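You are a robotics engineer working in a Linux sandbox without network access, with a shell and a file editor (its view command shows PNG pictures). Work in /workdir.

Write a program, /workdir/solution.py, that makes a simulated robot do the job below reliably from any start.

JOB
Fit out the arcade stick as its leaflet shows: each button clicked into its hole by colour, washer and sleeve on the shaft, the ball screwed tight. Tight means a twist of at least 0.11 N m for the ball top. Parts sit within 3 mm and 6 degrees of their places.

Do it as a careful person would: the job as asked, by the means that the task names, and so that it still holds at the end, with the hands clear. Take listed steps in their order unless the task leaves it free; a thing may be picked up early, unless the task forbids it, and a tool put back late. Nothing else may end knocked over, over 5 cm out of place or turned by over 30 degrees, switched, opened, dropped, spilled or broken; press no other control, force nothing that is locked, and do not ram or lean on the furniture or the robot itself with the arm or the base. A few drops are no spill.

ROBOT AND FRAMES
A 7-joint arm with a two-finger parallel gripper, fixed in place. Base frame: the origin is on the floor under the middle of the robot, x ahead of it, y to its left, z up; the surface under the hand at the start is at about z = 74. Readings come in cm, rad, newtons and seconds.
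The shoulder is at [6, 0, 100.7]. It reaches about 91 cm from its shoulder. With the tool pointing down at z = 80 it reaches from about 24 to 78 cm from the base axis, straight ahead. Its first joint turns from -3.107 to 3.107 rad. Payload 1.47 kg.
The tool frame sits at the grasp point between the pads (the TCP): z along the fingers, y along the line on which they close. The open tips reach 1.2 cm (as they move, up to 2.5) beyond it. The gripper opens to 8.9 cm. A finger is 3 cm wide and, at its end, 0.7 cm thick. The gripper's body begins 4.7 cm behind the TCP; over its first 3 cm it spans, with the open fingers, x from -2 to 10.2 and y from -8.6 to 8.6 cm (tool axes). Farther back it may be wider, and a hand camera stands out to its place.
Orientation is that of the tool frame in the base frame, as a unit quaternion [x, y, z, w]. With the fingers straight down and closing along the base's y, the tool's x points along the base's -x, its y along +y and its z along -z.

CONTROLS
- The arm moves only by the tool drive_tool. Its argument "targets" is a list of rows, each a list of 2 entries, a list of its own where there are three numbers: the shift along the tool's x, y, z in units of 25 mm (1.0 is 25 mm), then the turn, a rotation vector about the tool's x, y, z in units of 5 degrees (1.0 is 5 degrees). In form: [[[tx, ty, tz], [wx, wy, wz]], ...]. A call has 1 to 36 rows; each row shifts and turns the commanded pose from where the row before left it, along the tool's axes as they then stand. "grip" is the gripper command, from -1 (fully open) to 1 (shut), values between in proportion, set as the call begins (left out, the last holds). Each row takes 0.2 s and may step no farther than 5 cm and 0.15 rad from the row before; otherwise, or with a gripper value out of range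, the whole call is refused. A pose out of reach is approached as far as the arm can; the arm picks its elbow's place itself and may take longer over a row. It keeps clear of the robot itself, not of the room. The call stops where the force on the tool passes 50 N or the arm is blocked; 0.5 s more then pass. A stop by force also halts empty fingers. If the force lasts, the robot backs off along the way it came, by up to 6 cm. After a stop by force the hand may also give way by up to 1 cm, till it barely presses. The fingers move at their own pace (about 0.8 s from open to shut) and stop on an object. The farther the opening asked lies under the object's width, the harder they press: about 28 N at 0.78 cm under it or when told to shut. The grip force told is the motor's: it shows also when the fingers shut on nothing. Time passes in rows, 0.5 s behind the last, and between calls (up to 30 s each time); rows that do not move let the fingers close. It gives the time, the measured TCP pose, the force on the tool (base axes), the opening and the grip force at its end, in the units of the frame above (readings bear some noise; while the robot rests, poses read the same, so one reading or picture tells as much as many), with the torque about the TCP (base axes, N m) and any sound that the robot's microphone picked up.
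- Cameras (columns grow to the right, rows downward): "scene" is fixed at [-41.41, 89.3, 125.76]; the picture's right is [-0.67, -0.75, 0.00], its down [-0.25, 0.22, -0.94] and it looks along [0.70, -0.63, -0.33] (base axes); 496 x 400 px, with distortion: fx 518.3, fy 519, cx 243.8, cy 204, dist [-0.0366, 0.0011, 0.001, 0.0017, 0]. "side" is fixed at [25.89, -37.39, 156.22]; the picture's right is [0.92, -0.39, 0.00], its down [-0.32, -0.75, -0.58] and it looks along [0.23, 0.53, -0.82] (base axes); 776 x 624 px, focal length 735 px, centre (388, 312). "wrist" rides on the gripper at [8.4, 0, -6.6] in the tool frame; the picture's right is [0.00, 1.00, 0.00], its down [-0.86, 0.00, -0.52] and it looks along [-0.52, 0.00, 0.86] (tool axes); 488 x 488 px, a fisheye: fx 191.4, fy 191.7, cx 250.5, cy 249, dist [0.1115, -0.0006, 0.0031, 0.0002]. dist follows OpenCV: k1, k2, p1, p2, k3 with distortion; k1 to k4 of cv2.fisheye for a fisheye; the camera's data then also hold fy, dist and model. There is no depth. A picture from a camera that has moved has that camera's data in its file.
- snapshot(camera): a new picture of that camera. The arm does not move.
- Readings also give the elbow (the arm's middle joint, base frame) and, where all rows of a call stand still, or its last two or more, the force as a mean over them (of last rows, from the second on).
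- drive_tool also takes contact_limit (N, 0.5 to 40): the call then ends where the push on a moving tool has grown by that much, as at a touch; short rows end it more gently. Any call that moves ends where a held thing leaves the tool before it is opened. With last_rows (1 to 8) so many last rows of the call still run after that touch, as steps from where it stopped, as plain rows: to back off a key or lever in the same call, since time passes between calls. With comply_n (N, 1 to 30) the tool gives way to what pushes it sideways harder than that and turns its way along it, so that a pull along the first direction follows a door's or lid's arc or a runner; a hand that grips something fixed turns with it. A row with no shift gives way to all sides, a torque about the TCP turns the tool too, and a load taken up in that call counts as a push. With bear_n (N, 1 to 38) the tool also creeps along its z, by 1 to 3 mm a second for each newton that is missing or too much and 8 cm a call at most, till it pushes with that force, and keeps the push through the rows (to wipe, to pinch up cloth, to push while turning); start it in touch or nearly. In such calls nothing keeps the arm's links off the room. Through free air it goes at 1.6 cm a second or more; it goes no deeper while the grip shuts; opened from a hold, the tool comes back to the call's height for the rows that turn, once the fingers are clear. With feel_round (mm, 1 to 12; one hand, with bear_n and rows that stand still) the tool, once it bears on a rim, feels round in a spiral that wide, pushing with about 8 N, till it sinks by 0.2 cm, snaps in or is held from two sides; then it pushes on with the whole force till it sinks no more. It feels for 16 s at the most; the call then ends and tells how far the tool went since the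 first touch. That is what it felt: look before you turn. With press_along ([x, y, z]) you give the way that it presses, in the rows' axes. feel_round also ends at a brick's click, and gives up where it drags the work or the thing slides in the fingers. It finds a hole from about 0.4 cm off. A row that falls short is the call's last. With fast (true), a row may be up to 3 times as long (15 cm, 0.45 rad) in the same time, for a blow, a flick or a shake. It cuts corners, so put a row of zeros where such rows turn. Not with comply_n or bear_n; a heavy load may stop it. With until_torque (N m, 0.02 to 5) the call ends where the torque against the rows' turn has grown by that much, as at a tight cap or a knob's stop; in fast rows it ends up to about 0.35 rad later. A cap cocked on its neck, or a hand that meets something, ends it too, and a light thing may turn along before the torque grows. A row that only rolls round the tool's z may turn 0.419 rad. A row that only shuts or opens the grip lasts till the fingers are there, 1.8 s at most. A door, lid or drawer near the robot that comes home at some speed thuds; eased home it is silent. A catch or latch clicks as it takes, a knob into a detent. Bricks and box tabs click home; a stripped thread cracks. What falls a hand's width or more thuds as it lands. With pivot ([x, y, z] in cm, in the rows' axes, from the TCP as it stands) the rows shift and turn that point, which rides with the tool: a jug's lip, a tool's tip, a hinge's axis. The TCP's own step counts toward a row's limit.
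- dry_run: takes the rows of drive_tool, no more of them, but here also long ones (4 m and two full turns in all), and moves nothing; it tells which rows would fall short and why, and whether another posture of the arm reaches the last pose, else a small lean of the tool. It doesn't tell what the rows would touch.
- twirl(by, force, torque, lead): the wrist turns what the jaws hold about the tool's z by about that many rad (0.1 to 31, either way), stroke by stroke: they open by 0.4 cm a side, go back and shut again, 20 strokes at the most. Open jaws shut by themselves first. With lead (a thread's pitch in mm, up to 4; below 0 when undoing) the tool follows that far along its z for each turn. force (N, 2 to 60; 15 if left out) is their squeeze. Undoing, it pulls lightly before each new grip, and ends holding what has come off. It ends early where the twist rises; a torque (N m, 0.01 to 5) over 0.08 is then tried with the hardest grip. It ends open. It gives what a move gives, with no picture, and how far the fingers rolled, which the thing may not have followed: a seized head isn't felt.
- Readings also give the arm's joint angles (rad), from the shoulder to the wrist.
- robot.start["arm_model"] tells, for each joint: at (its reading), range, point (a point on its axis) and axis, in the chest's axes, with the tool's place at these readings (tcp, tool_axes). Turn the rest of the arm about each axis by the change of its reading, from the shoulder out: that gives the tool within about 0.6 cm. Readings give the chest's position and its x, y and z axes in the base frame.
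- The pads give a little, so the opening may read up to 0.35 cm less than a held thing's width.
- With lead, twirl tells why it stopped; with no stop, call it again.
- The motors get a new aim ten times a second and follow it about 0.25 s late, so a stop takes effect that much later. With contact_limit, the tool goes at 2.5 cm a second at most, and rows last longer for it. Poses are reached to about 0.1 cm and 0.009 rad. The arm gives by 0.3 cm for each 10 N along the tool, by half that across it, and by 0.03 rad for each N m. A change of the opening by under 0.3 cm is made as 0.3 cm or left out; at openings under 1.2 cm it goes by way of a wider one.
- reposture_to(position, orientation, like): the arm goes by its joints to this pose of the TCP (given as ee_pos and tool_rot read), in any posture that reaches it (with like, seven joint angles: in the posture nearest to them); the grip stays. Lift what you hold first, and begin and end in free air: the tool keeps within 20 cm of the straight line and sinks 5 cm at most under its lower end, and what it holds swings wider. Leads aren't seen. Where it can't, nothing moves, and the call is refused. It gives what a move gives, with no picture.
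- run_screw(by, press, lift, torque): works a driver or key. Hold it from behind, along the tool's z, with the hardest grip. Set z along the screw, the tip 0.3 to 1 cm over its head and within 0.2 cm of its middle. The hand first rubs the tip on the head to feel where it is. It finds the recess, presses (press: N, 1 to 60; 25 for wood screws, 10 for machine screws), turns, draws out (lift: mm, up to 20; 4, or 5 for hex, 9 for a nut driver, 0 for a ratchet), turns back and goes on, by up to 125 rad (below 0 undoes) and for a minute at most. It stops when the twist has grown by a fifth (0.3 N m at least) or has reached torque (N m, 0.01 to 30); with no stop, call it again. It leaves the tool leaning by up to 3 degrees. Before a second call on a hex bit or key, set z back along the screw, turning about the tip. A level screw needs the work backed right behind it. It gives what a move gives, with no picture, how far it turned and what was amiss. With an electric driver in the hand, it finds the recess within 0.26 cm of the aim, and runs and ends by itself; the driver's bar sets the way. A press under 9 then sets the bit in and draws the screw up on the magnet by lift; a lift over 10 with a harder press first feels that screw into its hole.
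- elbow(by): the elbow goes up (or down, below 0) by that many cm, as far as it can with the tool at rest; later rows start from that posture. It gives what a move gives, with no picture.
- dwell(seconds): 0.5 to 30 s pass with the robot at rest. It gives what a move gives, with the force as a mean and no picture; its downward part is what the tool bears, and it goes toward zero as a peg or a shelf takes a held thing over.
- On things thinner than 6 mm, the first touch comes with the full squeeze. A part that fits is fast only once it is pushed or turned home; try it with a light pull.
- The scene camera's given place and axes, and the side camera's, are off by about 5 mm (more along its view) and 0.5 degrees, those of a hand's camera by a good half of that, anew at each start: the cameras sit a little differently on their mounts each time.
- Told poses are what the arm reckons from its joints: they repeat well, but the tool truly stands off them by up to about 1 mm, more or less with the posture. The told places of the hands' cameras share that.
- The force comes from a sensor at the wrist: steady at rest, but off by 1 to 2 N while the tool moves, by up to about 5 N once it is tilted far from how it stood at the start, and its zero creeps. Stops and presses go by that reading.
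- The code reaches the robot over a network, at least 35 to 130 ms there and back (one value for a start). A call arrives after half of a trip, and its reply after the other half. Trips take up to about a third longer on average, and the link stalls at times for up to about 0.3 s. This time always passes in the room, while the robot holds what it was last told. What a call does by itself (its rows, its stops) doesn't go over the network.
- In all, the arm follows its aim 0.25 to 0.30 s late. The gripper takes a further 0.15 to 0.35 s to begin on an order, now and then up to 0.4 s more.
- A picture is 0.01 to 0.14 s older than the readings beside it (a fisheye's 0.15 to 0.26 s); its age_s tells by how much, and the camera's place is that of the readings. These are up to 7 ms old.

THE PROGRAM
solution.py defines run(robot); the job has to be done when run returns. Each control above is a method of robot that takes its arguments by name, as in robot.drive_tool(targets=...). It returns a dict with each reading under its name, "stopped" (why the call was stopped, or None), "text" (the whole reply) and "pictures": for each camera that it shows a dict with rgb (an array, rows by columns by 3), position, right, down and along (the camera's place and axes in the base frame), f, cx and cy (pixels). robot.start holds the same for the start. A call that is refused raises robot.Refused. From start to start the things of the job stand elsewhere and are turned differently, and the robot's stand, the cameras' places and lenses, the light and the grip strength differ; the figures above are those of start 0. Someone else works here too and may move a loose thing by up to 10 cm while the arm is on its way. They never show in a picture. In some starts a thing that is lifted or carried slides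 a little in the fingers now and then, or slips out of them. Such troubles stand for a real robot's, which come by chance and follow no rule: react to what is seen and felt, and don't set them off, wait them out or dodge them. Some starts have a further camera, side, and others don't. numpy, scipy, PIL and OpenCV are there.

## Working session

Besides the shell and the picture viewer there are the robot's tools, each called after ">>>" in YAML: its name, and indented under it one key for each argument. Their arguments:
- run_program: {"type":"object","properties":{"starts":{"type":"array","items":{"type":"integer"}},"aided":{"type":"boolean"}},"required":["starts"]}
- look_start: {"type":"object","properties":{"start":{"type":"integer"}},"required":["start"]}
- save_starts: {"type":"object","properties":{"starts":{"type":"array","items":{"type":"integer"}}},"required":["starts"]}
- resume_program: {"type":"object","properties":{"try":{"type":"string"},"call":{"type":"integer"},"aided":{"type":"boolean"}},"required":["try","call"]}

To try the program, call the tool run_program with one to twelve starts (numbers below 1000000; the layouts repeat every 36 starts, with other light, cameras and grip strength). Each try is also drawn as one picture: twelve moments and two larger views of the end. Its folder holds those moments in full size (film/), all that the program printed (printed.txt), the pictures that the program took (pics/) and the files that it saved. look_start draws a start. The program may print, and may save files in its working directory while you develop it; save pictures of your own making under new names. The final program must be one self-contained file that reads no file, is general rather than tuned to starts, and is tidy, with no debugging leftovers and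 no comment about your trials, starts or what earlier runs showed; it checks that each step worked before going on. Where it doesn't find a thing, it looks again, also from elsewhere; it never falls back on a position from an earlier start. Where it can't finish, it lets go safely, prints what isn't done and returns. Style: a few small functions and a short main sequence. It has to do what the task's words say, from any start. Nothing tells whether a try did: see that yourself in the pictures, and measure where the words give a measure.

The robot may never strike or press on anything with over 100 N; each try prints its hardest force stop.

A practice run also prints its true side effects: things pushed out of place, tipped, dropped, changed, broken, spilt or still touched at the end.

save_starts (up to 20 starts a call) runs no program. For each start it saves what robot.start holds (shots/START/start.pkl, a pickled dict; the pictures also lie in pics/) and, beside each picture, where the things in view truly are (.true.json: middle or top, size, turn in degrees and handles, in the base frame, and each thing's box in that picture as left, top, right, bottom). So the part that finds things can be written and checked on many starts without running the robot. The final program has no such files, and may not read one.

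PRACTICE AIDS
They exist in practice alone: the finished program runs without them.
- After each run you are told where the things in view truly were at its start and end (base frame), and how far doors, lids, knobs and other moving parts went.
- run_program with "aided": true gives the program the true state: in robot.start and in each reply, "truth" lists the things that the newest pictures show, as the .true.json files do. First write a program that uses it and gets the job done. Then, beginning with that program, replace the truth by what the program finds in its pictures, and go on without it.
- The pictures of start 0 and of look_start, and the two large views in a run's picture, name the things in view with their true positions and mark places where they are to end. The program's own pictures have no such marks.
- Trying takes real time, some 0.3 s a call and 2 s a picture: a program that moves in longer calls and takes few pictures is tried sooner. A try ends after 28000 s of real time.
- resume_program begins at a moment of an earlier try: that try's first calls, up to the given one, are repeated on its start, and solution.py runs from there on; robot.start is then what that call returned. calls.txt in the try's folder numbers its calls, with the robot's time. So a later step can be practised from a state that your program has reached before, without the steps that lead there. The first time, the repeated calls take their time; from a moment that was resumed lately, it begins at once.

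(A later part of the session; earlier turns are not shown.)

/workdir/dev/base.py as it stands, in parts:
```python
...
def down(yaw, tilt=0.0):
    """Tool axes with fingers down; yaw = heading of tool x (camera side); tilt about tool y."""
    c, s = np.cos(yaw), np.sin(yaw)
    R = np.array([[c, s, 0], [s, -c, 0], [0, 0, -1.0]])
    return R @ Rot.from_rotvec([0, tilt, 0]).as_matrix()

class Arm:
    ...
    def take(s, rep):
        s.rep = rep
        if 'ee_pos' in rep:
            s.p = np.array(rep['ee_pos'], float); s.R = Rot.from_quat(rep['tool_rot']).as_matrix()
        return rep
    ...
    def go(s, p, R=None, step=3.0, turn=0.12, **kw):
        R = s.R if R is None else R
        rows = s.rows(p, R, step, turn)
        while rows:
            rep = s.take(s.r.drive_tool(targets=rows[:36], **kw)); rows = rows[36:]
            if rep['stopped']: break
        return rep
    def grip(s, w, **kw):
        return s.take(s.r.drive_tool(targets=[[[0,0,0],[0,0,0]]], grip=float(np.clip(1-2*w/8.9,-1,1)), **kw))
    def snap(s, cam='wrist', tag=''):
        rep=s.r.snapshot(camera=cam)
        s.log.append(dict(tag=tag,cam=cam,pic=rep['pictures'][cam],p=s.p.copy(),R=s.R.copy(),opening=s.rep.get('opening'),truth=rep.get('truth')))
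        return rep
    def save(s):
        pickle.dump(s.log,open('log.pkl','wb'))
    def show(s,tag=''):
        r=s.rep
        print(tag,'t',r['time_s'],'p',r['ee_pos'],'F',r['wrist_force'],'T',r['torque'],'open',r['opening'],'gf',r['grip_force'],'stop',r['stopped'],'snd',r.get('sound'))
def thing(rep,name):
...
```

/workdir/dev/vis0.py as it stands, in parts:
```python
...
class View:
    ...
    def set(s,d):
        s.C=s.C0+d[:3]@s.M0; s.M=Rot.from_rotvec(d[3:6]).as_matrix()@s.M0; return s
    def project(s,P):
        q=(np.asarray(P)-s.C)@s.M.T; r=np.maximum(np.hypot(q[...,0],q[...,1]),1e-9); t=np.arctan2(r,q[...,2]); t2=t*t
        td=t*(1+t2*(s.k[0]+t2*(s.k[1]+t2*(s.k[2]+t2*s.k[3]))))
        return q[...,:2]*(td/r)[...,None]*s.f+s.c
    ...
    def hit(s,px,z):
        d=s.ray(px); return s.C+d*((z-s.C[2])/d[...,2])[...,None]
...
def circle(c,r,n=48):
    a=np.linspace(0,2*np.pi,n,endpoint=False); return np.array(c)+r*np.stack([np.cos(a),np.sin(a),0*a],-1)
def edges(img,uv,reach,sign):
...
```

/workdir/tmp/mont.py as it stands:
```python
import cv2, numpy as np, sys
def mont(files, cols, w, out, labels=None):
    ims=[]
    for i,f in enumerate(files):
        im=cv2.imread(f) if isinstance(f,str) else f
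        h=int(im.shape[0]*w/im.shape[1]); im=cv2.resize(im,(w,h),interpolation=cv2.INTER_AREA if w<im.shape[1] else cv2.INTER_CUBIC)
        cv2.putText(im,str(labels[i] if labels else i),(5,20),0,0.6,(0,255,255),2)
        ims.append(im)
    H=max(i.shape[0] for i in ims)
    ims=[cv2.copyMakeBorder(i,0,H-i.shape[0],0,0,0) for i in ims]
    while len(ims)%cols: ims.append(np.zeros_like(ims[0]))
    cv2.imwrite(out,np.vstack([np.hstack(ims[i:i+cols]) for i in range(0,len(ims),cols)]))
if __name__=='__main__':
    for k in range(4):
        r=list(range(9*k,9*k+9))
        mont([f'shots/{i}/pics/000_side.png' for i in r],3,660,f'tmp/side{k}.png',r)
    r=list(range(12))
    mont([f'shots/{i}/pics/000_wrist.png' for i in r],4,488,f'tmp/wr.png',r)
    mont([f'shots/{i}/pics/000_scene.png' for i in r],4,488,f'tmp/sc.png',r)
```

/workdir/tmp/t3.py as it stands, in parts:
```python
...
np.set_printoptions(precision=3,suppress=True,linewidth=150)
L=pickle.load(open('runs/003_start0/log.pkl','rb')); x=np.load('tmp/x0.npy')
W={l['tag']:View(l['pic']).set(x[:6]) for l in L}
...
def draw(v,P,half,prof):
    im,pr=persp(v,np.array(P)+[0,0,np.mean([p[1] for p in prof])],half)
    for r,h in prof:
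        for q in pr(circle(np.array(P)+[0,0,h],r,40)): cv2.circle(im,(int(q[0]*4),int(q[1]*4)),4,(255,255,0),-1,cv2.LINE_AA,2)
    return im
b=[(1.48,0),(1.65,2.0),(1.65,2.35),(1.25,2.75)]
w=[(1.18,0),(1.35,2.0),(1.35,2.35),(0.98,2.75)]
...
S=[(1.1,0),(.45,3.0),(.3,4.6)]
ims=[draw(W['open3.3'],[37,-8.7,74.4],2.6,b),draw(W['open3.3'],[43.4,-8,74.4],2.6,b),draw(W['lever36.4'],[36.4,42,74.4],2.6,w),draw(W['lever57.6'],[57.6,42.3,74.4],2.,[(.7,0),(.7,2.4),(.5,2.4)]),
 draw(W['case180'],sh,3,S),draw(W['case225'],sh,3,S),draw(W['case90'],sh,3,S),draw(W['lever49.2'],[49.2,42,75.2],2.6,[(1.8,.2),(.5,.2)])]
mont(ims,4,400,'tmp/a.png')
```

```bash
cd /workdir; cat > tmp/t2.py <<'E'
import sys; sys.path[:0]=['dev','tmp']
from vis0 import *
np.set_printoptions(precision=3,suppress=True,linewidth=150)
L=pickle.load(open('runs/004_start0/log.pkl','rb'))+pickle.load(open('runs/003_start0/log.pkl','rb'))
V=[View(l['pic']) for l in L if l['tag'].startswith('case') or l['tag']=='' or l['tag'].startswith('shaft')]
x=np.load('tmp/x0.npy'); x[:3]-=1.0*np.array([0,-.52,.86]); x[6]+=1.0; x[25:27]=[51.75,27.3]; x[36]=1.05
for it in range(4):
    for v in V: v.set(x[:6])
    E=[]
    for vi,v in enumerate(V):
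        for hi in range(10):
            P=circle([*x[7+2*hi:9+2*hi],x[6]],x[27+hi]); uv=v.project(P)
            if np.abs(uv-244).max()>235 or uv[:,1].max()>350: continue
            e,n,g=edges(v.rgb.mean(-1),uv,3 if it==0 else 1.5,1); ok=g>10
            if hi<9 and ok.mean()<.9: continue
            if hi==9 and ok.mean()<.5: continue
            E.append((vi,hi,e,n,ok))
    def f(x):
        for v in V: v.set(x[:6])
        return np.concatenate([np.sum((V[vi].project(circle([*x[7+2*hi:9+2*hi],x[6]],x[27+hi]))-e)*n,1)[ok] for vi,hi,e,n,ok in E])
    r=least_squares(f,x,loss='cauchy',f_scale=.3,max_nfev=20); x=r.x; print(x[:7],np.median(abs(r.fun))*1.48,x[27:])
Hc=x[7:27].reshape(-1,2)-[51.1,18.4]
a=np.arctan2(*((Hc[2]-Hc[1])+(Hc[6]-Hc[5]))[::-1]); print(np.degrees(a), x[25:27])
print(Hc@np.array([[np.cos(a),-np.sin(a)],[np.sin(a),np.cos(a)]]))
A=[];
for vi,v in enumerate(V):
    def g(t):
        return np.concatenate([np.sum((v.project(circle([*x[7+2*hi:9+2*hi],x[6]],x[27+hi])+t)-e)*n,1)[ok] for vj,hi,e,n,ok in E if vj==vi])
    v.set(x[:6]); r=least_squares(g,np.zeros(3),loss='cauchy',f_scale=.3); print(vi,r.x,round(np.median(abs(r.fun))*1.48,2),end=' | ')
    for vj,hi,e,n,ok in E:
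        if vj==vi and hi<8:
            c=np.array([*x[7+2*hi:9+2*hi],x[6]])+r.x; P=circle(c,x[27+hi]); d=(P-v.C); sl=np.sum(d[:,:2]*(P-c)[:,:2],1)/x[27+hi]/-d[:,2]
            A+=list(zip(sl[ok],np.linalg.norm(v.hit(e,c[2])-c,axis=1)[ok]))
A=np.array(A); print()
for lo in np.arange(-1.2,1.2,.2):
    m=(A[:,0]>lo)&(A[:,0]<=lo+.2)
    if m.any(): print(round(lo,1),m.sum(),np.percentile(A[m,1],[10,50,90]))
np.save('tmp/x1.npy',x)
E
python3 tmp/t2.py
cat > tmp/t3b.py <<'E'
exec(open('tmp/t3.py').read().split('b=[(1.48')[0].replace("x0.npy","x1.npy").replace("'rb'));","'rb'))+pickle.load(open('runs/004_start0/log.pkl','rb'));"))
b=[(1.45,0),(1.65,2.0),(1.65,2.2),(1.25,2.7)]
w=[(1.15,0),(1.35,2.0),(1.35,2.2),(0.98,2.7)]
sh=np.r_[x[25:27],x[6]]
S=[(1.05,0),(.45,2.6),(.3,3.6)]
ims=[draw(W['open3.3'],[37,-8.7,74.4],2.6,b),draw(W['open3.3'],[43.4,-8,74.4],2.6,b),draw(W['lever36.4'],[36.4,42,74.4],2.6,w),draw(W['lever57.6'],[57.6,42.3,74.4],2.,[(.7,0),(.7,2.4),(.5,2.4)]),
 draw(W['shaft-1'],sh,2.4,S),draw(W['shaft1'],sh,2.4,S),draw(W['case180'],sh,2.4,S),draw(W['lever49.2'],[49.2,42,75.2],2.6,[(1.8,.2),(.5,.2)])]
mont(ims,4,400,'tmp/a.png')
E
python3 tmp/t3b.py
```

```text
[ 0.212  0.084 -1.227 -0.    -0.007 -0.003 79.697] 0.36693768670062904 [1.499 1.507 1.503 1.486 1.503 1.503 1.495 1.484 1.185 1.075]
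[ 0.205  0.082 -1.251 -0.001 -0.008 -0.    79.689] 0.33804224825147555 [1.501 1.512 1.507 1.491 1.507 1.507 1.499 1.489 1.193 1.087]
[ 0.205  0.082 -1.254 -0.001 -0.008 -0.    79.689] 0.34031810199828016 [1.501 1.513 1.507 1.492 1.507 1.508 1.499 1.489 1.193 1.087]
[ 0.205  0.082 -1.254 -0.001 -0.008 -0.    79.689] 0.34002092854460275 [1.501 1.513 1.507 1.492 1.507 1.508 1.499 1.489 1.193 1.087]
-97.05108890964853 [51.788 27.664]
[[-0.844 -3.058]
 [ 2.956 -1.646]
 [ 6.765 -1.646]
 [10.56  -2.247]
 [-0.849  0.955]
 [ 2.96   2.35 ]
 [ 6.752  2.35 ]
 [10.551  1.743]
 [-1.862  7.147]
 [-9.279 -0.454]]
0 [-0.049 -0.011 -0.068] 0.16 | 1 [0.031 0.012 0.026] 0.23 | 2 [ 0.018 -0.003  0.004] 0.19 | 3 [-0.02   0.018  0.014] 0.23 | 4 [-0.038  0.031 -0.002] 0.2 | 5 [-0.006  0.013 -0.02 ] 0.26 | 6 [ 0.055 -0.034  0.067] 0.23 | 7 [-0.015  0.05   0.027] 0.31 | 8 [-0.011  0.013  0.009] 0.25 | 9 [-0.009  0.007 -0.025] 0.24 | 10 [ 0.048 -0.009  0.037] 0.2 | 11 [-0.026  0.005  0.024] 0.16 | 12 [-0.063  0.059  0.064] 0.07 | 13 [ 0.085 -0.061 -0.124] 0.18 | 14 [-0.004 -0.069 -0.084] 0.17 | 15 [ 0.003  0.01  -0.034] 0.2 | 16 [0.01  0.011 0.027] 0.22 | 17 [ 0.01  -0.012  0.021] 0.2 | 18 [0.003 0.005 0.026] 0.24 | 19 [0.012 0.013 0.005] 0.2 | 20 [ 0.006 -0.032 -0.002] 0.19 | 21 [-0.004  0.027  0.01 ] 0.21 | 22 [ 0.013 -0.008 -0.048] 0.25 | 23 [ 0.002 -0.053  0.02 ] 0.22 | 
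-1.2 69 [1.458 1.481 1.512]
-1.0 198 [1.458 1.489 1.513]
-0.8 415 [1.471 1.494 1.518]
-0.6 719 [1.477 1.499 1.523]
-0.4 1000 [1.481 1.504 1.527]
-0.2 1124 [1.485 1.51  1.536]
-0.0 1172 [1.476 1.506 1.536]
0.2 1093 [1.465 1.5   1.538]
0.4 971 [1.46  1.497 1.538]
0.6 646 [1.458 1.494 1.534]
0.8 383 [1.454 1.49  1.533]
1.0 188 [1.441 1.481 1.53 ]
```

View /workdir/tmp/a.png

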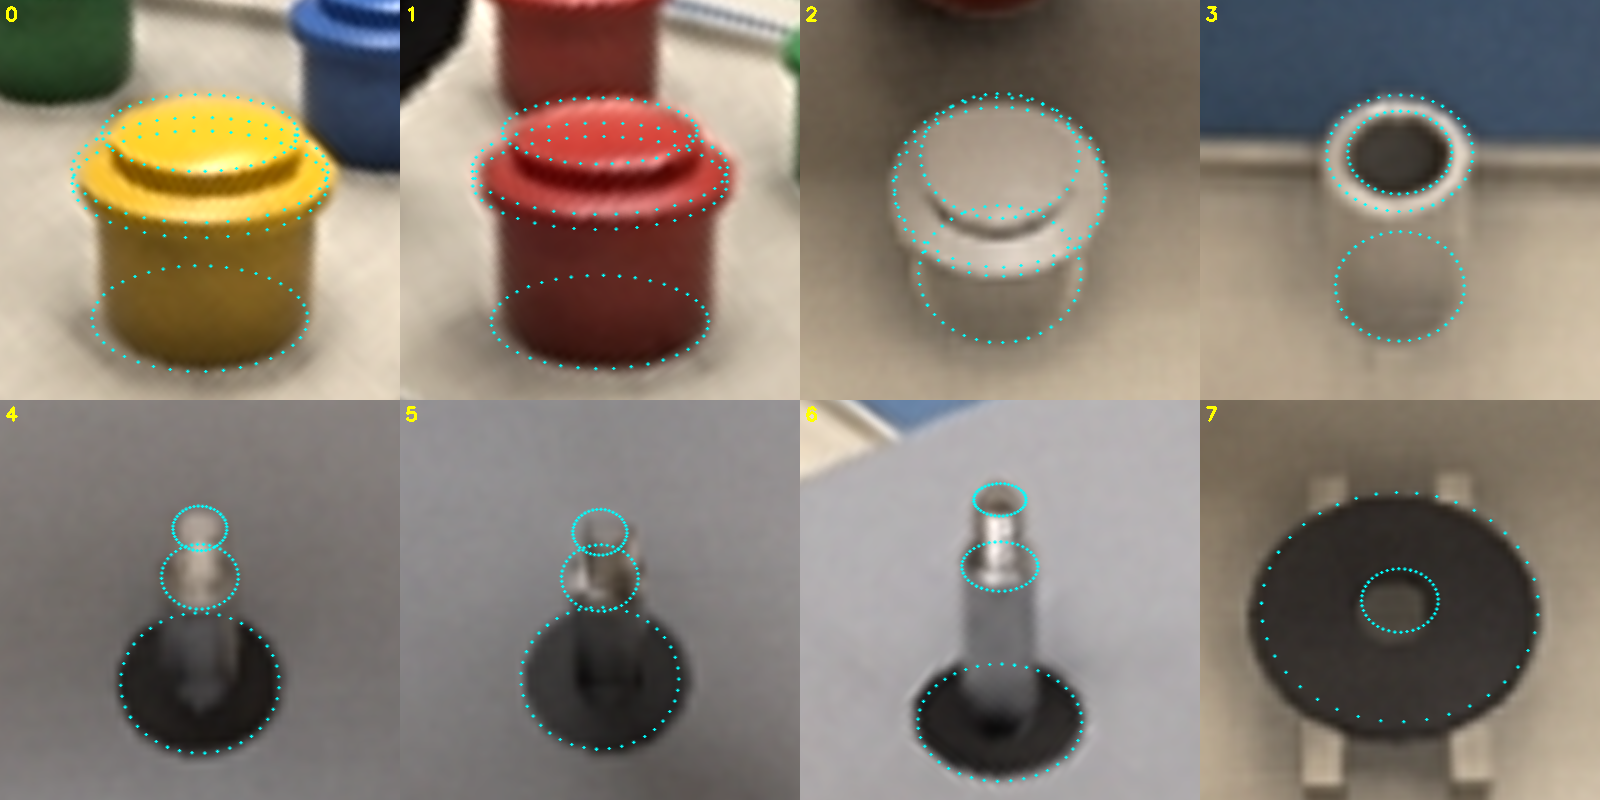

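```bash
cd /workdir; cat >> tmp/t2.py <<'E'
f0=V[0].f.copy(); c0=V[0].c.copy(); k0=V[0].k.copy()
def f2(y,per):
    x=y[:37]
    for v in V: v.set(x[:6]); v.f=f0*(1+y[37]); v.c=c0+y[38:40]; v.k=k0+[y[40],0,0,0]
    T=y[41:].reshape(-1,6) if per else np.zeros((len(V),6))
    for v,t in zip(V,T): v.set(x[:6]+t)
    return np.concatenate([np.sum((V[vi].project(circle([*x[7+2*hi:9+2*hi],x[6]],x[27+hi]))-e)*n,1)[ok] for vi,hi,e,n,ok in E]+[(T*[30,30,30,1000,1000,1000]).ravel()])
r=least_squares(f2,np.r_[x,0,0,0,0],args=(False,),loss='cauchy',f_scale=.3,max_nfev=30,x_scale='jac'); print(r.x[:7],r.x[37:41],np.median(abs(r.fun))*1.48)
y=r.x; Hc=y[7:27].reshape(-1,2)-[51.1,18.4]
print(Hc@np.array([[np.cos(a),-np.sin(a)],[np.sin(a),np.cos(a)]]),y[27:37])
E
python3 tmp/t2.py | tail -12; python3 -c "
import pickle
for i in range(8):
    s=pickle.load(open(f'/workdir/shots/{i}/start.pkl','rb')); p=s['pictures']['wrist']; print(p['f'],p['fy'],p['cx'],p['cy'],p['dist'],s['tool_rot'],s['joint angles'])
"
```

```text
1.0 188 [1.441 1.481 1.53 ]
[ 0.121  0.049 -1.194 -0.009  0.003  0.001 79.695] [-0.003 -2.93  -1.932  0.001] 0.3199950934872076
[[-0.841 -3.065]
 [ 2.959 -1.645]
 [ 6.772 -1.638]
 [10.575 -2.234]
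 [-0.853  0.95 ]
 [ 2.955  2.353]
 [ 6.751  2.361]
 [10.558  1.76 ]
 [-1.872  7.143]
 [-9.283 -0.464]] [1.502 1.513 1.509 1.495 1.508 1.509 1.501 1.492 1.192 1.088]
191.4 191.7 250.5 249.0 [ 0.1115 -0.0006  0.0031  0.0002] [-0.001, 1.0, 0.0, 0.0] [0.93, -0.171, 0.007, 1.916, 0.002, 1.396, -2.204]
191.4 191.7 250.5 249.0 [ 0.1115 -0.0006  0.0031  0.0002] [0.0, 1.0, 0.0, 0.001] [0.801, 0.038, 0.003, 1.782, -0.002, 1.321, -2.335]
191.4 191.7 250.5 249.0 [ 0.1115 -0.0006  0.0031  0.0002] [-0.001, 1.0, 0.0, 0.0] [0.99, -0.456, 0.003, 2.182, 0.0, 1.415, -2.15]
191.4 191.7 250.5 249.0 [ 0.1115 -0.0006  0.0031  0.0002] [-0.001, 1.0, 0.0, 0.0] [1.187, -0.225, 0.0, 1.929, 0.0, 1.44, -1.955]
191.4 191.7 250.5 249.0 [ 0.1115 -0.0006  0.0031  0.0002] [0.0, 1.0, 0.001, 0.0] [1.541, -0.22, -0.003, 2.128, -0.002, 1.232, -1.602]
191.4 191.7 250.5 249.0 [ 0.1115 -0.0006  0.0031  0.0002] [0.0, 1.0, 0.0, 0.0] [1.67, -0.555, -1.208, 2.068, -0.532, 1.326, -2.48]
191.4 191.7 250.5 249.0 [ 0.1115 -0.0006  0.0031  0.0002] [0.0, 1.0, -0.001, 0.001] [1.766, 0.188, 0.002, 1.503, -0.002, 1.452, -1.374]
191.4 191.7 250.5 249.0 [ 0.1115 -0.0006  0.0031  0.0002] [-0.001, 1.0, 0.001, 0.0] [-0.951, -0.18, 0.66, 1.963, 0.115, 1.323, 2.815]
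```

```bash
cd /workdir; cat > dev/e3.py <<'E'
HOLES=np.array([(-.8,1),(3,2.4),(6.8,2.4),(10.6,1.8),(-.8,-3),(3,-1.6),(6.8,-1.6),(10.6,-2.2),(-1.8,7.2),(-9.2,-.4)])
def run(robot):
    a=Arm(robot)
    y=np.radians(-97.05); Rc=np.array([[np.cos(y),-np.sin(y)],[np.sin(y),np.cos(y)]])
    H=(HOLES-[.05,.05])@Rc.T+[51.1,18.4]; PZ=79.78
    B=[(50.5,-14),(56.9,-13.2),(49.7,-7.2),(56.1,-6.5),(37.8,-15.5),(44.2,-14.7),(43.4,-8),(37,-8.7),(36.4,42)]
    R=down(np.radians(-7+90))
    a.go([40,30,100],R)
    def fine(p):
        for i in range(4):
            a.go(p,R)
            if np.linalg.norm((a.p-p)[:2])<.035: break
    for i,(b,h) in enumerate(zip(B,H)):
        if i==8: R=down(0)
        w=3.3 if i<8 else 2.7
        off=np.array([[0,0],[.05,0],[0,.1],[.15,0],[0,.2],[.3,0],[0,0],[0,0],[0,0]][i])
        a.go([*a.p[:2],88]); a.go([*b,88],R,grip=1-2*(w+1.4)/8.9); a.go([*b,82],R); a.snap(tag=f'pre{i}')
        a.go([*b,78.5],R,step=1); a.grip(w-1); a.show(f'--- {i} off {off} grip'); a.go([*b,88],R); a.snap(tag=f'held{i}')
        a.go([*h,88],R); fine(np.r_[h+off,PZ+4.1+.4]); a.show(f'above err {(a.p[:2]-h).round(2)}'); a.snap(tag=f'over{i}')
        a.go([*(h+off),PZ+2.5+1.0],R,step=.2,contact_limit=4); a.show(f'insert err {(a.p[:2]-h).round(2)}')
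        if a.rep['stopped']:
            a.take(robot.drive_tool(targets=[[[0,0,0],[0,0,0]]]*3,bear_n=6,feel_round=4)); print(a.rep['text'].split('joint')[0].replace('\n',' | '),a.rep['text'].split('\n')[-1]); print(a.p[:2]-h)
        a.grip(w+.6); a.go([*a.p[:2],PZ+7]); a.snap(tag=f'loose{i}'); a.grip(0); a.go([*h,PZ+5.6],R)
        a.go([*h,PZ+2.5],R,step=.2,contact_limit=3); a.show('touch')
        for k in range(8):
            a.take(robot.drive_tool(targets=[[[0,0,.08],[0,0,0]]])); print('   ',a.rep['ee_pos'][2],a.rep['wrist_force'],[l for l in a.rep['text'].split('\n') if 'sound' in l or 'click' in l], [k for k in a.rep if k not in robot.start])
            if a.rep['wrist_force'][2]>28: break
        a.go([*h,PZ+7],R); a.snap(tag=f'done{i}')
    a.go([*a.p[:2],95]); a.grip(8.9); a.snap('side')
    a.save()
E
sed -i "s/'stop',r\['stopped'\],'snd',r.get('sound'))/'stop',(r['stopped'] or '')[:50],[l for l in r['text'].split(chr(10)) if 'ound' in l or 'click' in l or 'heard' in l])/" dev/base.py
cat dev/base.py dev/e3.py > solution.py
```

```text
(no output)
```

>>> run_program:
  starts: [0]

```text
start 0: the program ran to its end; ended at 346 s after 276 calls; force stops 0; side effects: none; picture: runs/005_start0/film.png
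truly, at the start (base frame, cm): arcade stick case middle [51.1, 18.4, 78.7], turned -97.0 degrees; dust washer middle [49.2, 42.0, 75.3], turned -90.0 degrees; shaft sleeve middle [57.6, 42.3, 75.6], turned -102.0 degrees; red arcade button middle [50.5, -14.0, 75.8], turned -83.0 degrees; yellow arcade button middle [37.0, -8.7, 75.8], turned -83.0 degrees; green arcade button middle [44.2, -14.7, 75.8], turned -83.0 degrees; blue arcade button middle [56.1, -6.5, 75.8], turned -83.0 degrees; blue arcade button middle [37.8, -15.5, 75.8], turned -83.0 degrees; green arcade button middle [49.7, -7.2, 75.8], turned -83.0 degrees; red arcade button middle [43.4, -8.0, 75.8], turned -83.0 degrees; yellow arcade button middle [56.9, -13.2, 75.8], turned -83.0 degrees; small white button middle [36.4, 42.0, 75.8], turned -90.0 degrees; ball top middle [42.6, 42.0, 76.0], turned -90.0 degrees; lever tray middle [46.0, 42.0, 74.6], turned -90.0 degrees
truly, at the end (base frame, cm): arcade stick case middle [51.1, 18.5, 78.7], turned -97.0 degrees; dust washer middle [49.2, 42.0, 75.3], turned -90.0 degrees; shaft sleeve middle [57.6, 42.3, 75.6], turned -102.0 degrees; red arcade button middle [52.2, 19.1, 79.3], turned -87.0 degrees; yellow arcade button middle [47.7, 8.2, 79.3], turned -88.0 degrees; green arcade button middle [49.2, 15.7, 79.3], turned -83.0 degrees; blue arcade button middle [51.7, 7.7, 79.3], turned -87.0 degrees; blue arcade button middle [48.3, 19.6, 79.3], turned -90.0 degrees; green arcade button middle [52.7, 11.4, 79.3], turned -88.0 degrees; red arcade button middle [48.7, 11.9, 79.3], turned -91.0 degrees; yellow arcade button middle [53.2, 15.2, 79.3], turned -80.0 degrees; small white button middle [58.5, 19.4, 79.3], turned -88.0 degrees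; ball top middle [42.6, 42.0, 76.0], turned -90.0 degrees; leaflet middle [74.7, 10.8, 87.3], turned -89.0 degrees; lever tray middle [46.0, 42.0, 74.6], turned -90.0 degrees; duster middle [70.5, 45.8, 76.1], its own corners [[67.3, 42.1, 74.1], [74.0, 36.9, 74.1], [65.4, 40.6, 74.1], [77.3, 49.4, 74.1]], 18% lying open
joints allow a turn about the tool's z of"]
    83.11 [-11.7, -2.7, 26.6] [] ["joints allow a turn about the tool's z of"]
    83.11 [-13.1, -3.0, 30.6] [] ["joints allow a turn about the tool's z of"]
--- 7 off [0 0] grip t 287.2 p [37.06, -8.7, 78.47] F [0.0, -0.3, 0.6] T [0.09, 0.02, 0.02] open 3.28 gf 24.1 stop  []
above err [-0.02  0.01] t 292.7 p [47.55, 8.22, 84.29] F [-0.1, -0.4, 0.4] T [0.06, -0.02, 0.03] open 3.28 gf 23.6 stop  []
insert err [0.05 0.01] t 294.7 p [47.62, 8.22, 83.28] F [0.4, -0.2, 0.2] T [0.06, 0.0, 0.03] open 3.28 gf 23.6 stop  []
touch t 302.9 p [47.63, 8.22, 83.28] F [0.1, -0.2, 0.9] T [0.04, 0.03, 0.02] open 0.0 gf 23.1 stop stopped in row 13: the force on the tool changed b []
    83.27 [-1.1, -0.5, 4.4] [] ["joints allow a turn about the tool's z of"]
    83.25 [-2.1, -2.0, 8.4] [] ["joints allow a turn about the tool's z of"]
    83.24 [-5.5, -1.5, 13.1] [] ["joints allow a turn about the tool's z of"]
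    83.13 [-5.7, -2.7, 15.1] [] ["joints allow a turn about the tool's z of", 'heard']
    83.13 [-8.9, -2.1, 19.8] [] ["joints allow a turn about the tool's z of"]
    83.12 [-10.6, -2.6, 23.8] [] ["joints allow a turn about the tool's z of"]
    83.12 [-11.4, -4.1, 27.6] [] ["joints allow a turn about the tool's z of"]
    83.12 [-13.2, -4.3, 31.8] [] ["joints allow a turn about the tool's z of"]
--- 8 off [0 0] grip t 319.1 p [36.39, 42.03, 78.5] F [0.0, -0.3, 0.5] T [0.04, 0.0, 0.02] open 2.72 gf 24.4 stop  []
above err [-0.    0.03] t 324.6 p [58.42, 19.39, 84.3] F [0.2, -0.2, 0.6] T [0.04, 0.02, 0.03] open 2.72 gf 24.5 stop  []
insert err [0.04 0.  ] t 326.6 p [58.46, 19.36, 83.33] F [1.7, 1.1, 1.1] T [0.11, -0.07, 0.03] open 2.72 gf 24.5 stop  []
touch t 334.6 p [58.44, 19.38, 83.24] F [0.1, -0.6, 1.3] T [0.08, 0.01, 0.02] open 0.0 gf 22.7 stop stopped in row 13: the force on the tool changed b []
    83.23 [-1.0, -0.9, 3.9] [] ["joints allow a turn about the tool's z of"]
    83.22 [-2.9, -1.8, 7.3] [] ["joints allow a turn about the tool's z of"]
    83.21 [-5.0, -2.5, 11.0] [] ["joints allow a turn about the tool's z of"]
    83.14 [-6.0, -2.3, 12.6] [] ["joints allow a turn about the tool's z of", 'heard']
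    83.13 [-8.1, -3.3, 16.1] [] ["joints allow a turn about the tool's z of"]
    83.1 [-10.3, -4.0, 20.0] [] ["joints allow a turn about the tool's z of"]
    83.1 [-11.1, -3.1, 22.3] [] ["joints allow a turn about the tool's z of"]
    83.11 [-12.7, -2.8, 25.5] [] ["joints allow a turn about the tool's z of"]
```

```bash
cd /workdir; sed -e "s/\"joints allow a turn about the tool's z of\"//; s/T \[[^]]*\]//" runs/005_start0/printed.txt | grep -v "^    .*\[\] \[\]$" | cut -c1-330 | head -48; python3 - <<'E'
import sys; sys.path[:0]=['dev','tmp']
from mont import mont
import pickle
L={l['tag']:l['pic']['rgb'][...,::-1].copy() for l in pickle.load(open('runs/005_start0/log.pkl','rb'))}
mont([L[t][180:350,165:335] for t in ('pre1','held1','over1','loose1','done1','over6','loose6','done6','held8','over8')],5,340,'tmp/a.png')
E
```

```text
--- 0 off [0 0] grip t 13.4 p [50.53, -13.93, 78.49] F [0.1, 0.0, 0.1]  open 3.28 gf 23.7 stop  []
above err [-0.02  0.06] t 21.7 p [52.13, 19.19, 84.25] F [0.0, -0.1, -0.3]  open 3.28 gf 24.2 stop  []
insert err [ 0.03 -0.02] t 23.5 p [52.18, 19.11, 83.32] F [0.4, 0.4, -0.4]  open 3.28 gf 23.8 stop  []
touch t 31.4 p [52.12, 19.12, 83.24] F [-0.2, 0.0, 0.7]  open 0.0 gf 22.2 stop stopped in row 13: the force on the tool changed b []
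    83.14 [-6.7, -2.8, 13.9] [] [, 'heard']
--- 1 off [0.05 0.  ] grip t 47.6 p [56.92, -13.14, 78.52] F [-0.1, 0.1, 0.2]  open 3.28 gf 25.4 stop  []
above err [0.07 0.06] t 55.4 p [53.14, 15.24, 84.28] F [0.1, -0.2, -0.2]  open 3.28 gf 26.3 stop  []
insert err [0.03 0.04] t 57.6 p [53.1, 15.22, 83.31] F [0.7, 0.9, -0.6]  open 3.28 gf 25.8 stop stopped in row 6: the force on the tool changed by []
time_s: 75.9 | ee_pos: [53.1, 15.35, 82.29] | tool_rot: [0.725, 0.688, -0.005, 0.006] | wrist_force: [0.5, -5.3, 6.3] | mean force: [0.26, 0.04, 5.47] | torque: [0.01, 0.05, 0.06] | opening: 3.28 | grip_force: 25.7 |  chest axes: [[1.0, 0.0, 0.0001], [0.0, 1.0, 0.0001], [-0.0001, -0.0001, 1.0]]
[0.02983695 0.16612462]
touch t 84.2 p [53.11, 15.23, 83.28] F [-0.2, 0.1, 0.6]  open 0.0 gf 22.9 stop stopped in row 13: the force on the tool changed b []
    83.12 [-8.7, -2.9, 17.5] [] [, 'heard']
--- 2 off [0.  0.1] grip t 99.2 p [49.63, -7.11, 78.47] F [-0.1, -0.3, 0.6]  open 3.28 gf 24.1 stop  []
above err [-0.03  0.11] t 105.6 p [52.57, 11.52, 84.28] F [-0.1, -0.4, -0.1]  open 3.28 gf 24.5 stop  []
insert err [0.09 0.06] t 107.5 p [52.69, 11.47, 83.24] F [0.0, -0.2, 0.0]  open 3.28 gf 24.9 stop  []
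touch t 115.4 p [52.64, 11.4, 83.27] F [-0.2, -0.3, 0.5]  open 0.0 gf 22.0 stop stopped in row 13: the force on the tool changed b []
    83.14 [-7.9, -2.2, 15.5] [] [, 'heard']
--- 3 off [0.15 0.  ] grip t 130.4 p [56.07, -6.43, 78.48] F [0.2, -0.4, 0.3]  open 3.28 gf 24.2 stop  []
above err [ 0.16 -0.  ] t 135.0 p [51.7, 7.71, 84.31] F [0.0, -0.2, 0.1]  open 3.28 gf 24.2 stop  []
insert err [0.1  0.01] t 136.9 p [51.64, 7.72, 83.24] F [0.0, -0.2, 0.3]  open 3.28 gf 24.4 stop  []
touch t 145.1 p [51.51, 7.71, 83.27] F [-0.2, -0.3, 0.7]  open 0.0 gf 21.7 stop stopped in row 13: the force on the tool changed b []
    83.12 [-7.2, -1.4, 14.9] [] [, 'heard']
--- 4 off [0.  0.2] grip t 160.4 p [37.9, -15.51, 78.53] F [-0.3, -0.1, 1.0]  open 3.28 gf 24.7 stop  []
above err [0.04 0.16] t 168.8 p [48.22, 19.78, 84.32] F [0.0, -0.3, 0.1]  open 3.28 gf 24.6 stop  []
insert err [0.05 0.08] t 170.9 p [48.23, 19.7, 83.81] F [-0.2, -0.4, 0.1]  open 3.28 gf 25.1 stop stopped in row 5: the force on the tool changed by []
time_s: 190.9 | ee_pos: [48.12, 19.52, 82.3] | tool_rot: [0.764, 0.645, 0.009, -0.002] | wrist_force: [-1.2, -0.8, 10.2] | mean force: [0.32, -1.02, 5.29] | torque: [-0.05, 0.19, -0.04] | opening: 3.28 | grip_force: 25.1 |  chest axes: [[1.0, 0.0, 0.0002], [0.0, 1.0, 0.0001], [-0.0002, -0.0001, 1.0]]
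[-0.0573849  -0.09791665]
touch t 199.9 p [48.24, 19.62, 83.25] F [0.0, -0.4, 0.8]  open 0.0 gf 21.7 stop stopped in row 14: the force on the tool changed b []
    83.14 [-4.7, -3.7, 14.4] [] [, 'heard']
--- 5 off [0.3 0. ] grip t 216.1 p [44.17, -14.69, 78.51] F [0.1, -0.2, 0.3]  open 3.28 gf 25.2 stop  []
above err [0.41 0.02] t 224.4 p [49.51, 15.69, 84.29] F [0.1, -0.5, 0.1]  open 3.28 gf 25.1 stop  []
insert err [ 0.33 -0.04] t 226.1 p [49.43, 15.63, 83.9] F [-0.1, -0.2, 0.2]  open 3.28 gf 24.7 stop stopped in row 5: the force on the tool changed by []
time_s: 232.1 | ee_pos: [49.16, 15.8, 82.33] | tool_rot: [0.747, 0.665, 0.001, 0.008] | wrist_force: [-0.5, -0.6, 1.1] | mean force: [-1.04, -1.04, 4.58] | torque: [0.04, 0.01, 0.02] | opening: 3.28 | grip_force: 25.6 |  stopped in row 3: it sank and bears again, or is held from two sides; the commanded pose is now the measured 
[0.05959464 0.12518279]
touch t 240.3 p [49.18, 15.76, 83.26] F [0.0, -0.6, 0.9]  open 0.0 gf 21.7 stop stopped in row 13: the force on the tool changed b []
    83.13 [-5.1, -1.3, 13.8] [] [, 'heard']
--- 6 off [0 0] grip t 255.7 p [43.35, -7.93, 78.5] F [0.1, -0.3, 0.3]  open 3.28 gf 25.5 stop  []
above err [-0.02 -0.  ] t 262.1 p [48.61, 11.9, 84.25] F [0.0, -0.9, -0.3]  open 3.28 gf 25.5 stop  []
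insert err [ 0.03 -0.01] t 263.8 p [48.66, 11.89, 83.36] F [1.9, 0.7, 0.7]  open 3.28 gf 25.3 stop  []
touch t 271.8 p [48.64, 11.9, 83.27] F [0.1, -0.3, 1.0]  open 0.0 gf 22.0 stop stopped in row 13: the force on the tool changed b []
    83.12 [-6.2, -1.0, 15.1] [] [, 'heard']
--- 7 off [0 0] grip t 287.2 p [37.06, -8.7, 78.47] F [0.0, -0.3, 0.6]  open 3.28 gf 24.1 stop  []
above err [-0.02  0.01] t 292.7 p [47.55, 8.22, 84.29] F [-0.1, -0.4, 0.4]  open 3.28 gf 23.6 stop  []
insert err [0.05 0.01] t 294.7 p [47.62, 8.22, 83.28] F [0.4, -0.2, 0.2]  open 3.28 gf 23.6 stop  []
touch t 302.9 p [47.63, 8.22, 83.28] F [0.1, -0.2, 0.9]  open 0.0 gf 23.1 stop stopped in row 13: the force on the tool changed b []
    83.13 [-5.7, -2.7, 15.1] [] [, 'heard']
--- 8 off [0 0] grip t 319.1 p [36.39, 42.03, 78.5] F [0.0, -0.3, 0.5]  open 2.72 gf 24.4 stop  []
above err [-0.    0.03] t 324.6 p [58.42, 19.39, 84.3] F [0.2, -0.2, 0.6]  open 2.72 gf 24.5 stop  []
```

View /workdir/tmp/a.png

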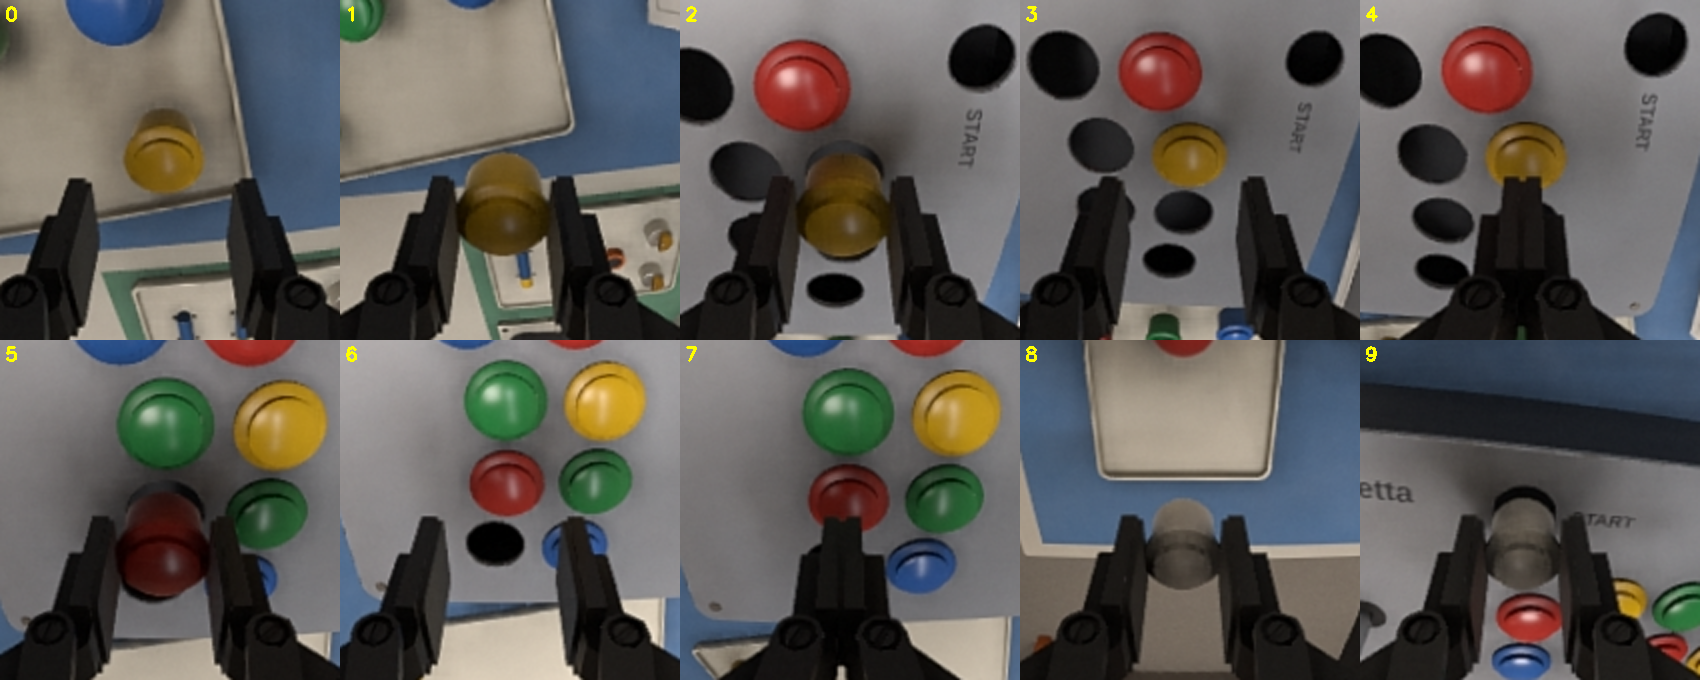

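```bash
cd /workdir; sed -i "s/\[l for l in r\['text'\].split(chr(10)) if 'ound' in l or 'click' in l or 'heard' in l\]/r.get('heard','')/; s/\[:50\]/[:150]/" dev/base.py
cat > dev/e4.py <<'E'
def run(robot):
    a=Arm(robot); PZ=79.78; S=np.array([51.79,27.66])
    R=down(0)
    a.go([40,35,100],down(np.pi/2)); a.go([45,35,95],R)
    def fine(p):
        for i in range(4):
            a.go(p,R)
            if np.linalg.norm((a.p-p)[:2])<.035: break
    def extra(): print('   ',{k:v for k,v in a.rep.items() if k not in robot.start and 'joints allow' not in k})
    for name,b,w,tipz,bot in (('washer',(49.2,42),3.8,74.85,75.2),('sleeve',(57.6,42.3),1.4,75.4,74.4),('ball',(42.6,42),3.5,75.0,74.4)):
        z=tipz+2.5; hang=z-bot
        a.go([*a.p[:2],90]); a.go([*b,90],R,grip=1-2*(w+1.4)/8.9); a.go([*b,82],R); a.snap(tag=f'pre{name}')
        a.go([*b,z+1],R,step=1); fine(np.r_[b,z]); a.grip(max(w-1,0)); a.show(f'--- {name} grip'); a.go([*b,90],R); a.snap(tag=f'held{name}')
        a.go([*S,90],R); fine(np.r_[S,PZ+3.6+hang+.3]); a.show(f'above err {(a.p[:2]-S).round(2)}'); a.snap(tag=f'over{name}')
        for k in range(6):
            a.go([*S,PZ+hang],R,step=.2,contact_limit=3); a.show(f'insert err {(a.p[:2]-S).round(2)} bottom {a.p[2]-hang-PZ:.2f}')
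            if a.p[2]-hang-PZ<.5 or name=='ball': break
            a.take(robot.drive_tool(targets=[[[0,0,0],[0,0,0]]]*3,bear_n=4,feel_round=2)); a.show(f'feel {(a.p[:2]-S).round(2)} bottom {a.p[2]-hang-PZ:.2f}'); extra()
            if a.p[2]-hang-PZ<.5: break
        a.snap(tag=f'on{name}')
        if name=='ball':
            a.take(robot.drive_tool(targets=[[[0,0,0],[0,0,0]]]*5,bear_n=3)); a.show(f'bear {(a.p[:2]-S).round(2)} bottom {a.p[2]-hang-PZ:.2f}')
            for k in range(6):
                a.take(robot.twirl(by=20,force=15,torque=.16,lead=1.0)); a.show(f'twirl {(a.p[:2]-S).round(2)} bottom {a.p[2]-hang-PZ:.2f}'); extra(); print(a.rep['joint angles'])
                a.snap(tag=f'tw{k}')
                if a.rep['stopped']: break
        a.grip(w+1.); a.go([*a.p[:2],PZ+10]); a.snap(tag=f'done{name}')
    a.go([*a.p[:2],95]); a.grip(8.9); a.snap('side')
    a.save()
E
cat dev/base.py dev/e4.py > solution.py
```

```text
(no output)
```

>>> run_program:
  starts: [0]

```text
start 0: the program ran to its end; ended at 243 s after 73 calls; force stops 0; side effects: none; picture: runs/006_start0/film.png
truly, at the start (base frame, cm): arcade stick case middle [51.1, 18.4, 78.7], turned -97.0 degrees; dust washer middle [49.2, 42.0, 75.3], turned -90.0 degrees; shaft sleeve middle [57.6, 42.3, 75.6], turned -102.0 degrees; red arcade button middle [50.5, -14.0, 75.8], turned -83.0 degrees; yellow arcade button middle [37.0, -8.7, 75.8], turned -83.0 degrees; green arcade button middle [44.2, -14.7, 75.8], turned -83.0 degrees; blue arcade button middle [56.1, -6.5, 75.8], turned -83.0 degrees; blue arcade button middle [37.8, -15.5, 75.8], turned -83.0 degrees; green arcade button middle [49.7, -7.2, 75.8], turned -83.0 degrees; red arcade button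 middle [43.4, -8.0, 75.8], turned -83.0 degrees; yellow arcade button middle [56.9, -13.2, 75.8], turned -83.0 degrees; small white button middle [36.4, 42.0, 75.8], turned -90.0 degrees; ball top middle [42.6, 42.0, 76.0], turned -90.0 degrees; lever tray middle [46.0, 42.0, 74.6], turned -90.0 degrees
truly, at the end (base frame, cm): arcade stick case middle [51.1, 18.5, 78.7], turned -97.0 degrees; dust washer middle [51.8, 27.7, 79.9], turned -90.0 degrees; shaft sleeve middle [51.8, 27.7, 81.2], turned -101.0 degrees; red arcade button middle [50.5, -14.0, 75.8], turned -83.0 degrees; yellow arcade button middle [37.0, -8.7, 75.8], turned -83.0 degrees; green arcade button middle [44.2, -14.7, 75.8], turned -83.0 degrees; blue arcade button middle [56.1, -6.5, 75.8], turned -83.0 degrees; blue arcade button middle [37.8, -15.5, 75.8], turned -83.0 degrees; green arcade button middle [49.7, -7.2, 75.8], turned -83.0 degrees; red arcade button middle [43.4, -8.0, 75.8], turned -83.0 degrees; yellow arcade button middle [56.9, -13.2, 75.8], turned -83.0 degrees; small white button middle [36.4, 42.0, 75.8], turned -90.0 degrees; ball top middle [51.8, 27.6, 84.1], turned -81.0 degrees; lever tray middle [46.0, 42.0, 74.6], turned -90.0 degrees; leaflet middle [74.7, 10.8, 87.3], turned -89.0 degrees; duster middle [70.5, 45.8, 76.1], its own corners [[67.3, 42.1, 74.1], [74.0, 36.9, 74.1], [65.4, 40.6, 74.1], [77.3, 49.4, 74.1]], 18% lying open
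--- washer grip t 14.6 p [49.16, 42.0, 77.34] F [-0.2, 0.0, 0.4] T [0.01, -0.03, 0.0] open 3.8 gf 24.7 stop  
above err [-0.03 -0.12] t 21.8 p [51.76, 27.54, 85.82] F [-0.1, 0.0, -0.2] T [0.0, -0.01, 0.0] open 3.8 gf 24.7 stop  
insert err [-0.03  0.03] bottom 0.30 t 26.7 p [51.76, 27.69, 82.23] F [0.6, -0.8, 0.8] T [-0.01, -0.01, 0.01] open 3.8 gf 24.9 stop stopped in row 20: the force on the tool changed by as much as was asked; the commanded pose now lies on the row's line, as far along as the tool got 
--- sleeve grip t 38.0 p [57.57, 42.33, 77.89] F [-0.2, -0.1, 0.3] T [0.0, -0.02, 0.01] open 1.36 gf 24.6 stop  
above err [0.04 0.  ] t 45.5 p [51.83, 27.66, 87.13] F [0.0, -0.1, 0.0] T [0.02, -0.01, 0.01] open 1.36 gf 25.0 stop  
insert err [0.01 0.01] bottom 0.18 t 50.2 p [51.8, 27.67, 83.46] F [-0.7, -0.4, 2.1] T [-0.02, -0.04, 0.01] open 1.36 gf 25.6 stop  
--- ball grip t 63.0 p [42.69, 42.01, 77.57] F [0.0, 0.0, 0.2] T [0.0, -0.02, 0.01] open 3.48 gf 23.5 stop  
above err [0.   0.02] t 67.7 p [51.79, 27.68, 86.89] F [0.0, -0.1, -0.2] T [0.01, -0.01, 0.01] open 3.48 gf 22.9 stop  
insert err [-0.01 -0.02] bottom 3.65 t 69.1 p [51.78, 27.64, 86.53] F [0.6, 0.1, 0.1] T [0.02, -0.01, 0.01] open 3.48 gf 23.5 stop stopped in row 4: the force on the tool changed by as much as was asked; the commanded pose now lies on the row's line, as far along as the tool got 
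bear [ 0.07 -0.03] bottom 3.38 t 70.9 p [51.86, 27.63, 86.26] F [-0.3, -0.1, 2.4] T [-0.11, -0.01, 0.0] open 3.48 gf 23.4 stop  
twirl [ 0.04 -0.04] bottom 3.06 t 137.1 p [51.83, 27.62, 85.94] F [-0.1, -0.2, 0.2] T [0.04, -0.02, 0.02] open 5.12 gf 0.0 stop  
    {'mean force': [0.06, -0.29, 0.24], 'fingers rolled': 18.5, 'strokes': 7}
[1.246, 0.456, -0.789, 1.92, 0.421, 0.929, 3.06]
twirl [-0.02 -0.02] bottom 2.97 t 201.4 p [51.77, 27.64, 85.85] F [0.0, -0.2, 0.1] T [0.04, -0.01, 0.01] open 5.12 gf 0.0 stop  
    {'mean force': [-0.05, -0.19, 0.18], 'fingers rolled': 15.708, 'strokes': 6}
[1.292, 0.48, -0.838, 1.915, 0.442, 0.941, 3.06]
twirl [-0.05  0.  ] bottom 2.91 t 237.3 p [51.74, 27.66, 85.79] F [0.0, -0.4, 0.2] T [0.06, 0.0, 0.02] open 5.08 gf 0.1 stop the twist at the wrist rose to the torque asked for 
    {'mean force': [-0.02, -0.36, 0.3], 'fingers rolled': 3.194, 'strokes': 4}
[0.775, 0.344, -0.25, 1.939, 0.103, 0.866, 0.468]
```

```bash
cd /workdir; cat > tmp/t4.py <<'E'
import sys; sys.path[:0]=['dev','tmp']
from vis0 import *
from mont import mont
ims=[]
for i,plane in ((5,'xz'),(25,'xz'),(18,'xz'),(7,'yz')):
    s=pickle.load(open(f'shots/{i}/start.pkl','rb')); p=s['pictures']['side']; R=Rot.from_quat(s['tool_rot']).as_matrix(); t=np.array(s['ee_pos'])
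    M=np.array([p['right'],p['down'],p['along']]); print(i,(np.array(p['position'])-t)@R)
    g=np.arange(-14,14,.06); h=np.arange(-24,4,.06); A,B=np.meshgrid(g,h)
    P=t+A[...,None]*R[:,0 if plane=='xz' else 1]+B[...,None]*R[:,2]; q=(P-p['position'])@M.T; uv=(q[...,:2]/q[...,2:]*p['f']+[p['cx'],p['cy']]).astype(np.float32)
    im=cv2.remap(p['rgb'],uv[...,0],uv[...,1],cv2.INTER_CUBIC)[...,::-1].copy()
    for a in range(-14,14,2):
        for b in range(-24,4,2): cv2.circle(im,(int((a+14)/.06),int((b+24)/.06)),3 if a==0 or b==0 else 1,(0,255,255),-1)
    ims.append(im)
mont(ims,4,466,'tmp/a.png')
E
python3 tmp/t4.py
```

```text
5 [ 19.69  53.03 -56.73]
25 [ 29.9  143.58 -77.  ]
18 [-25.55 -59.36 -36.48]
7 [ 45.57871478 -24.27478257 -37.07871478]
```

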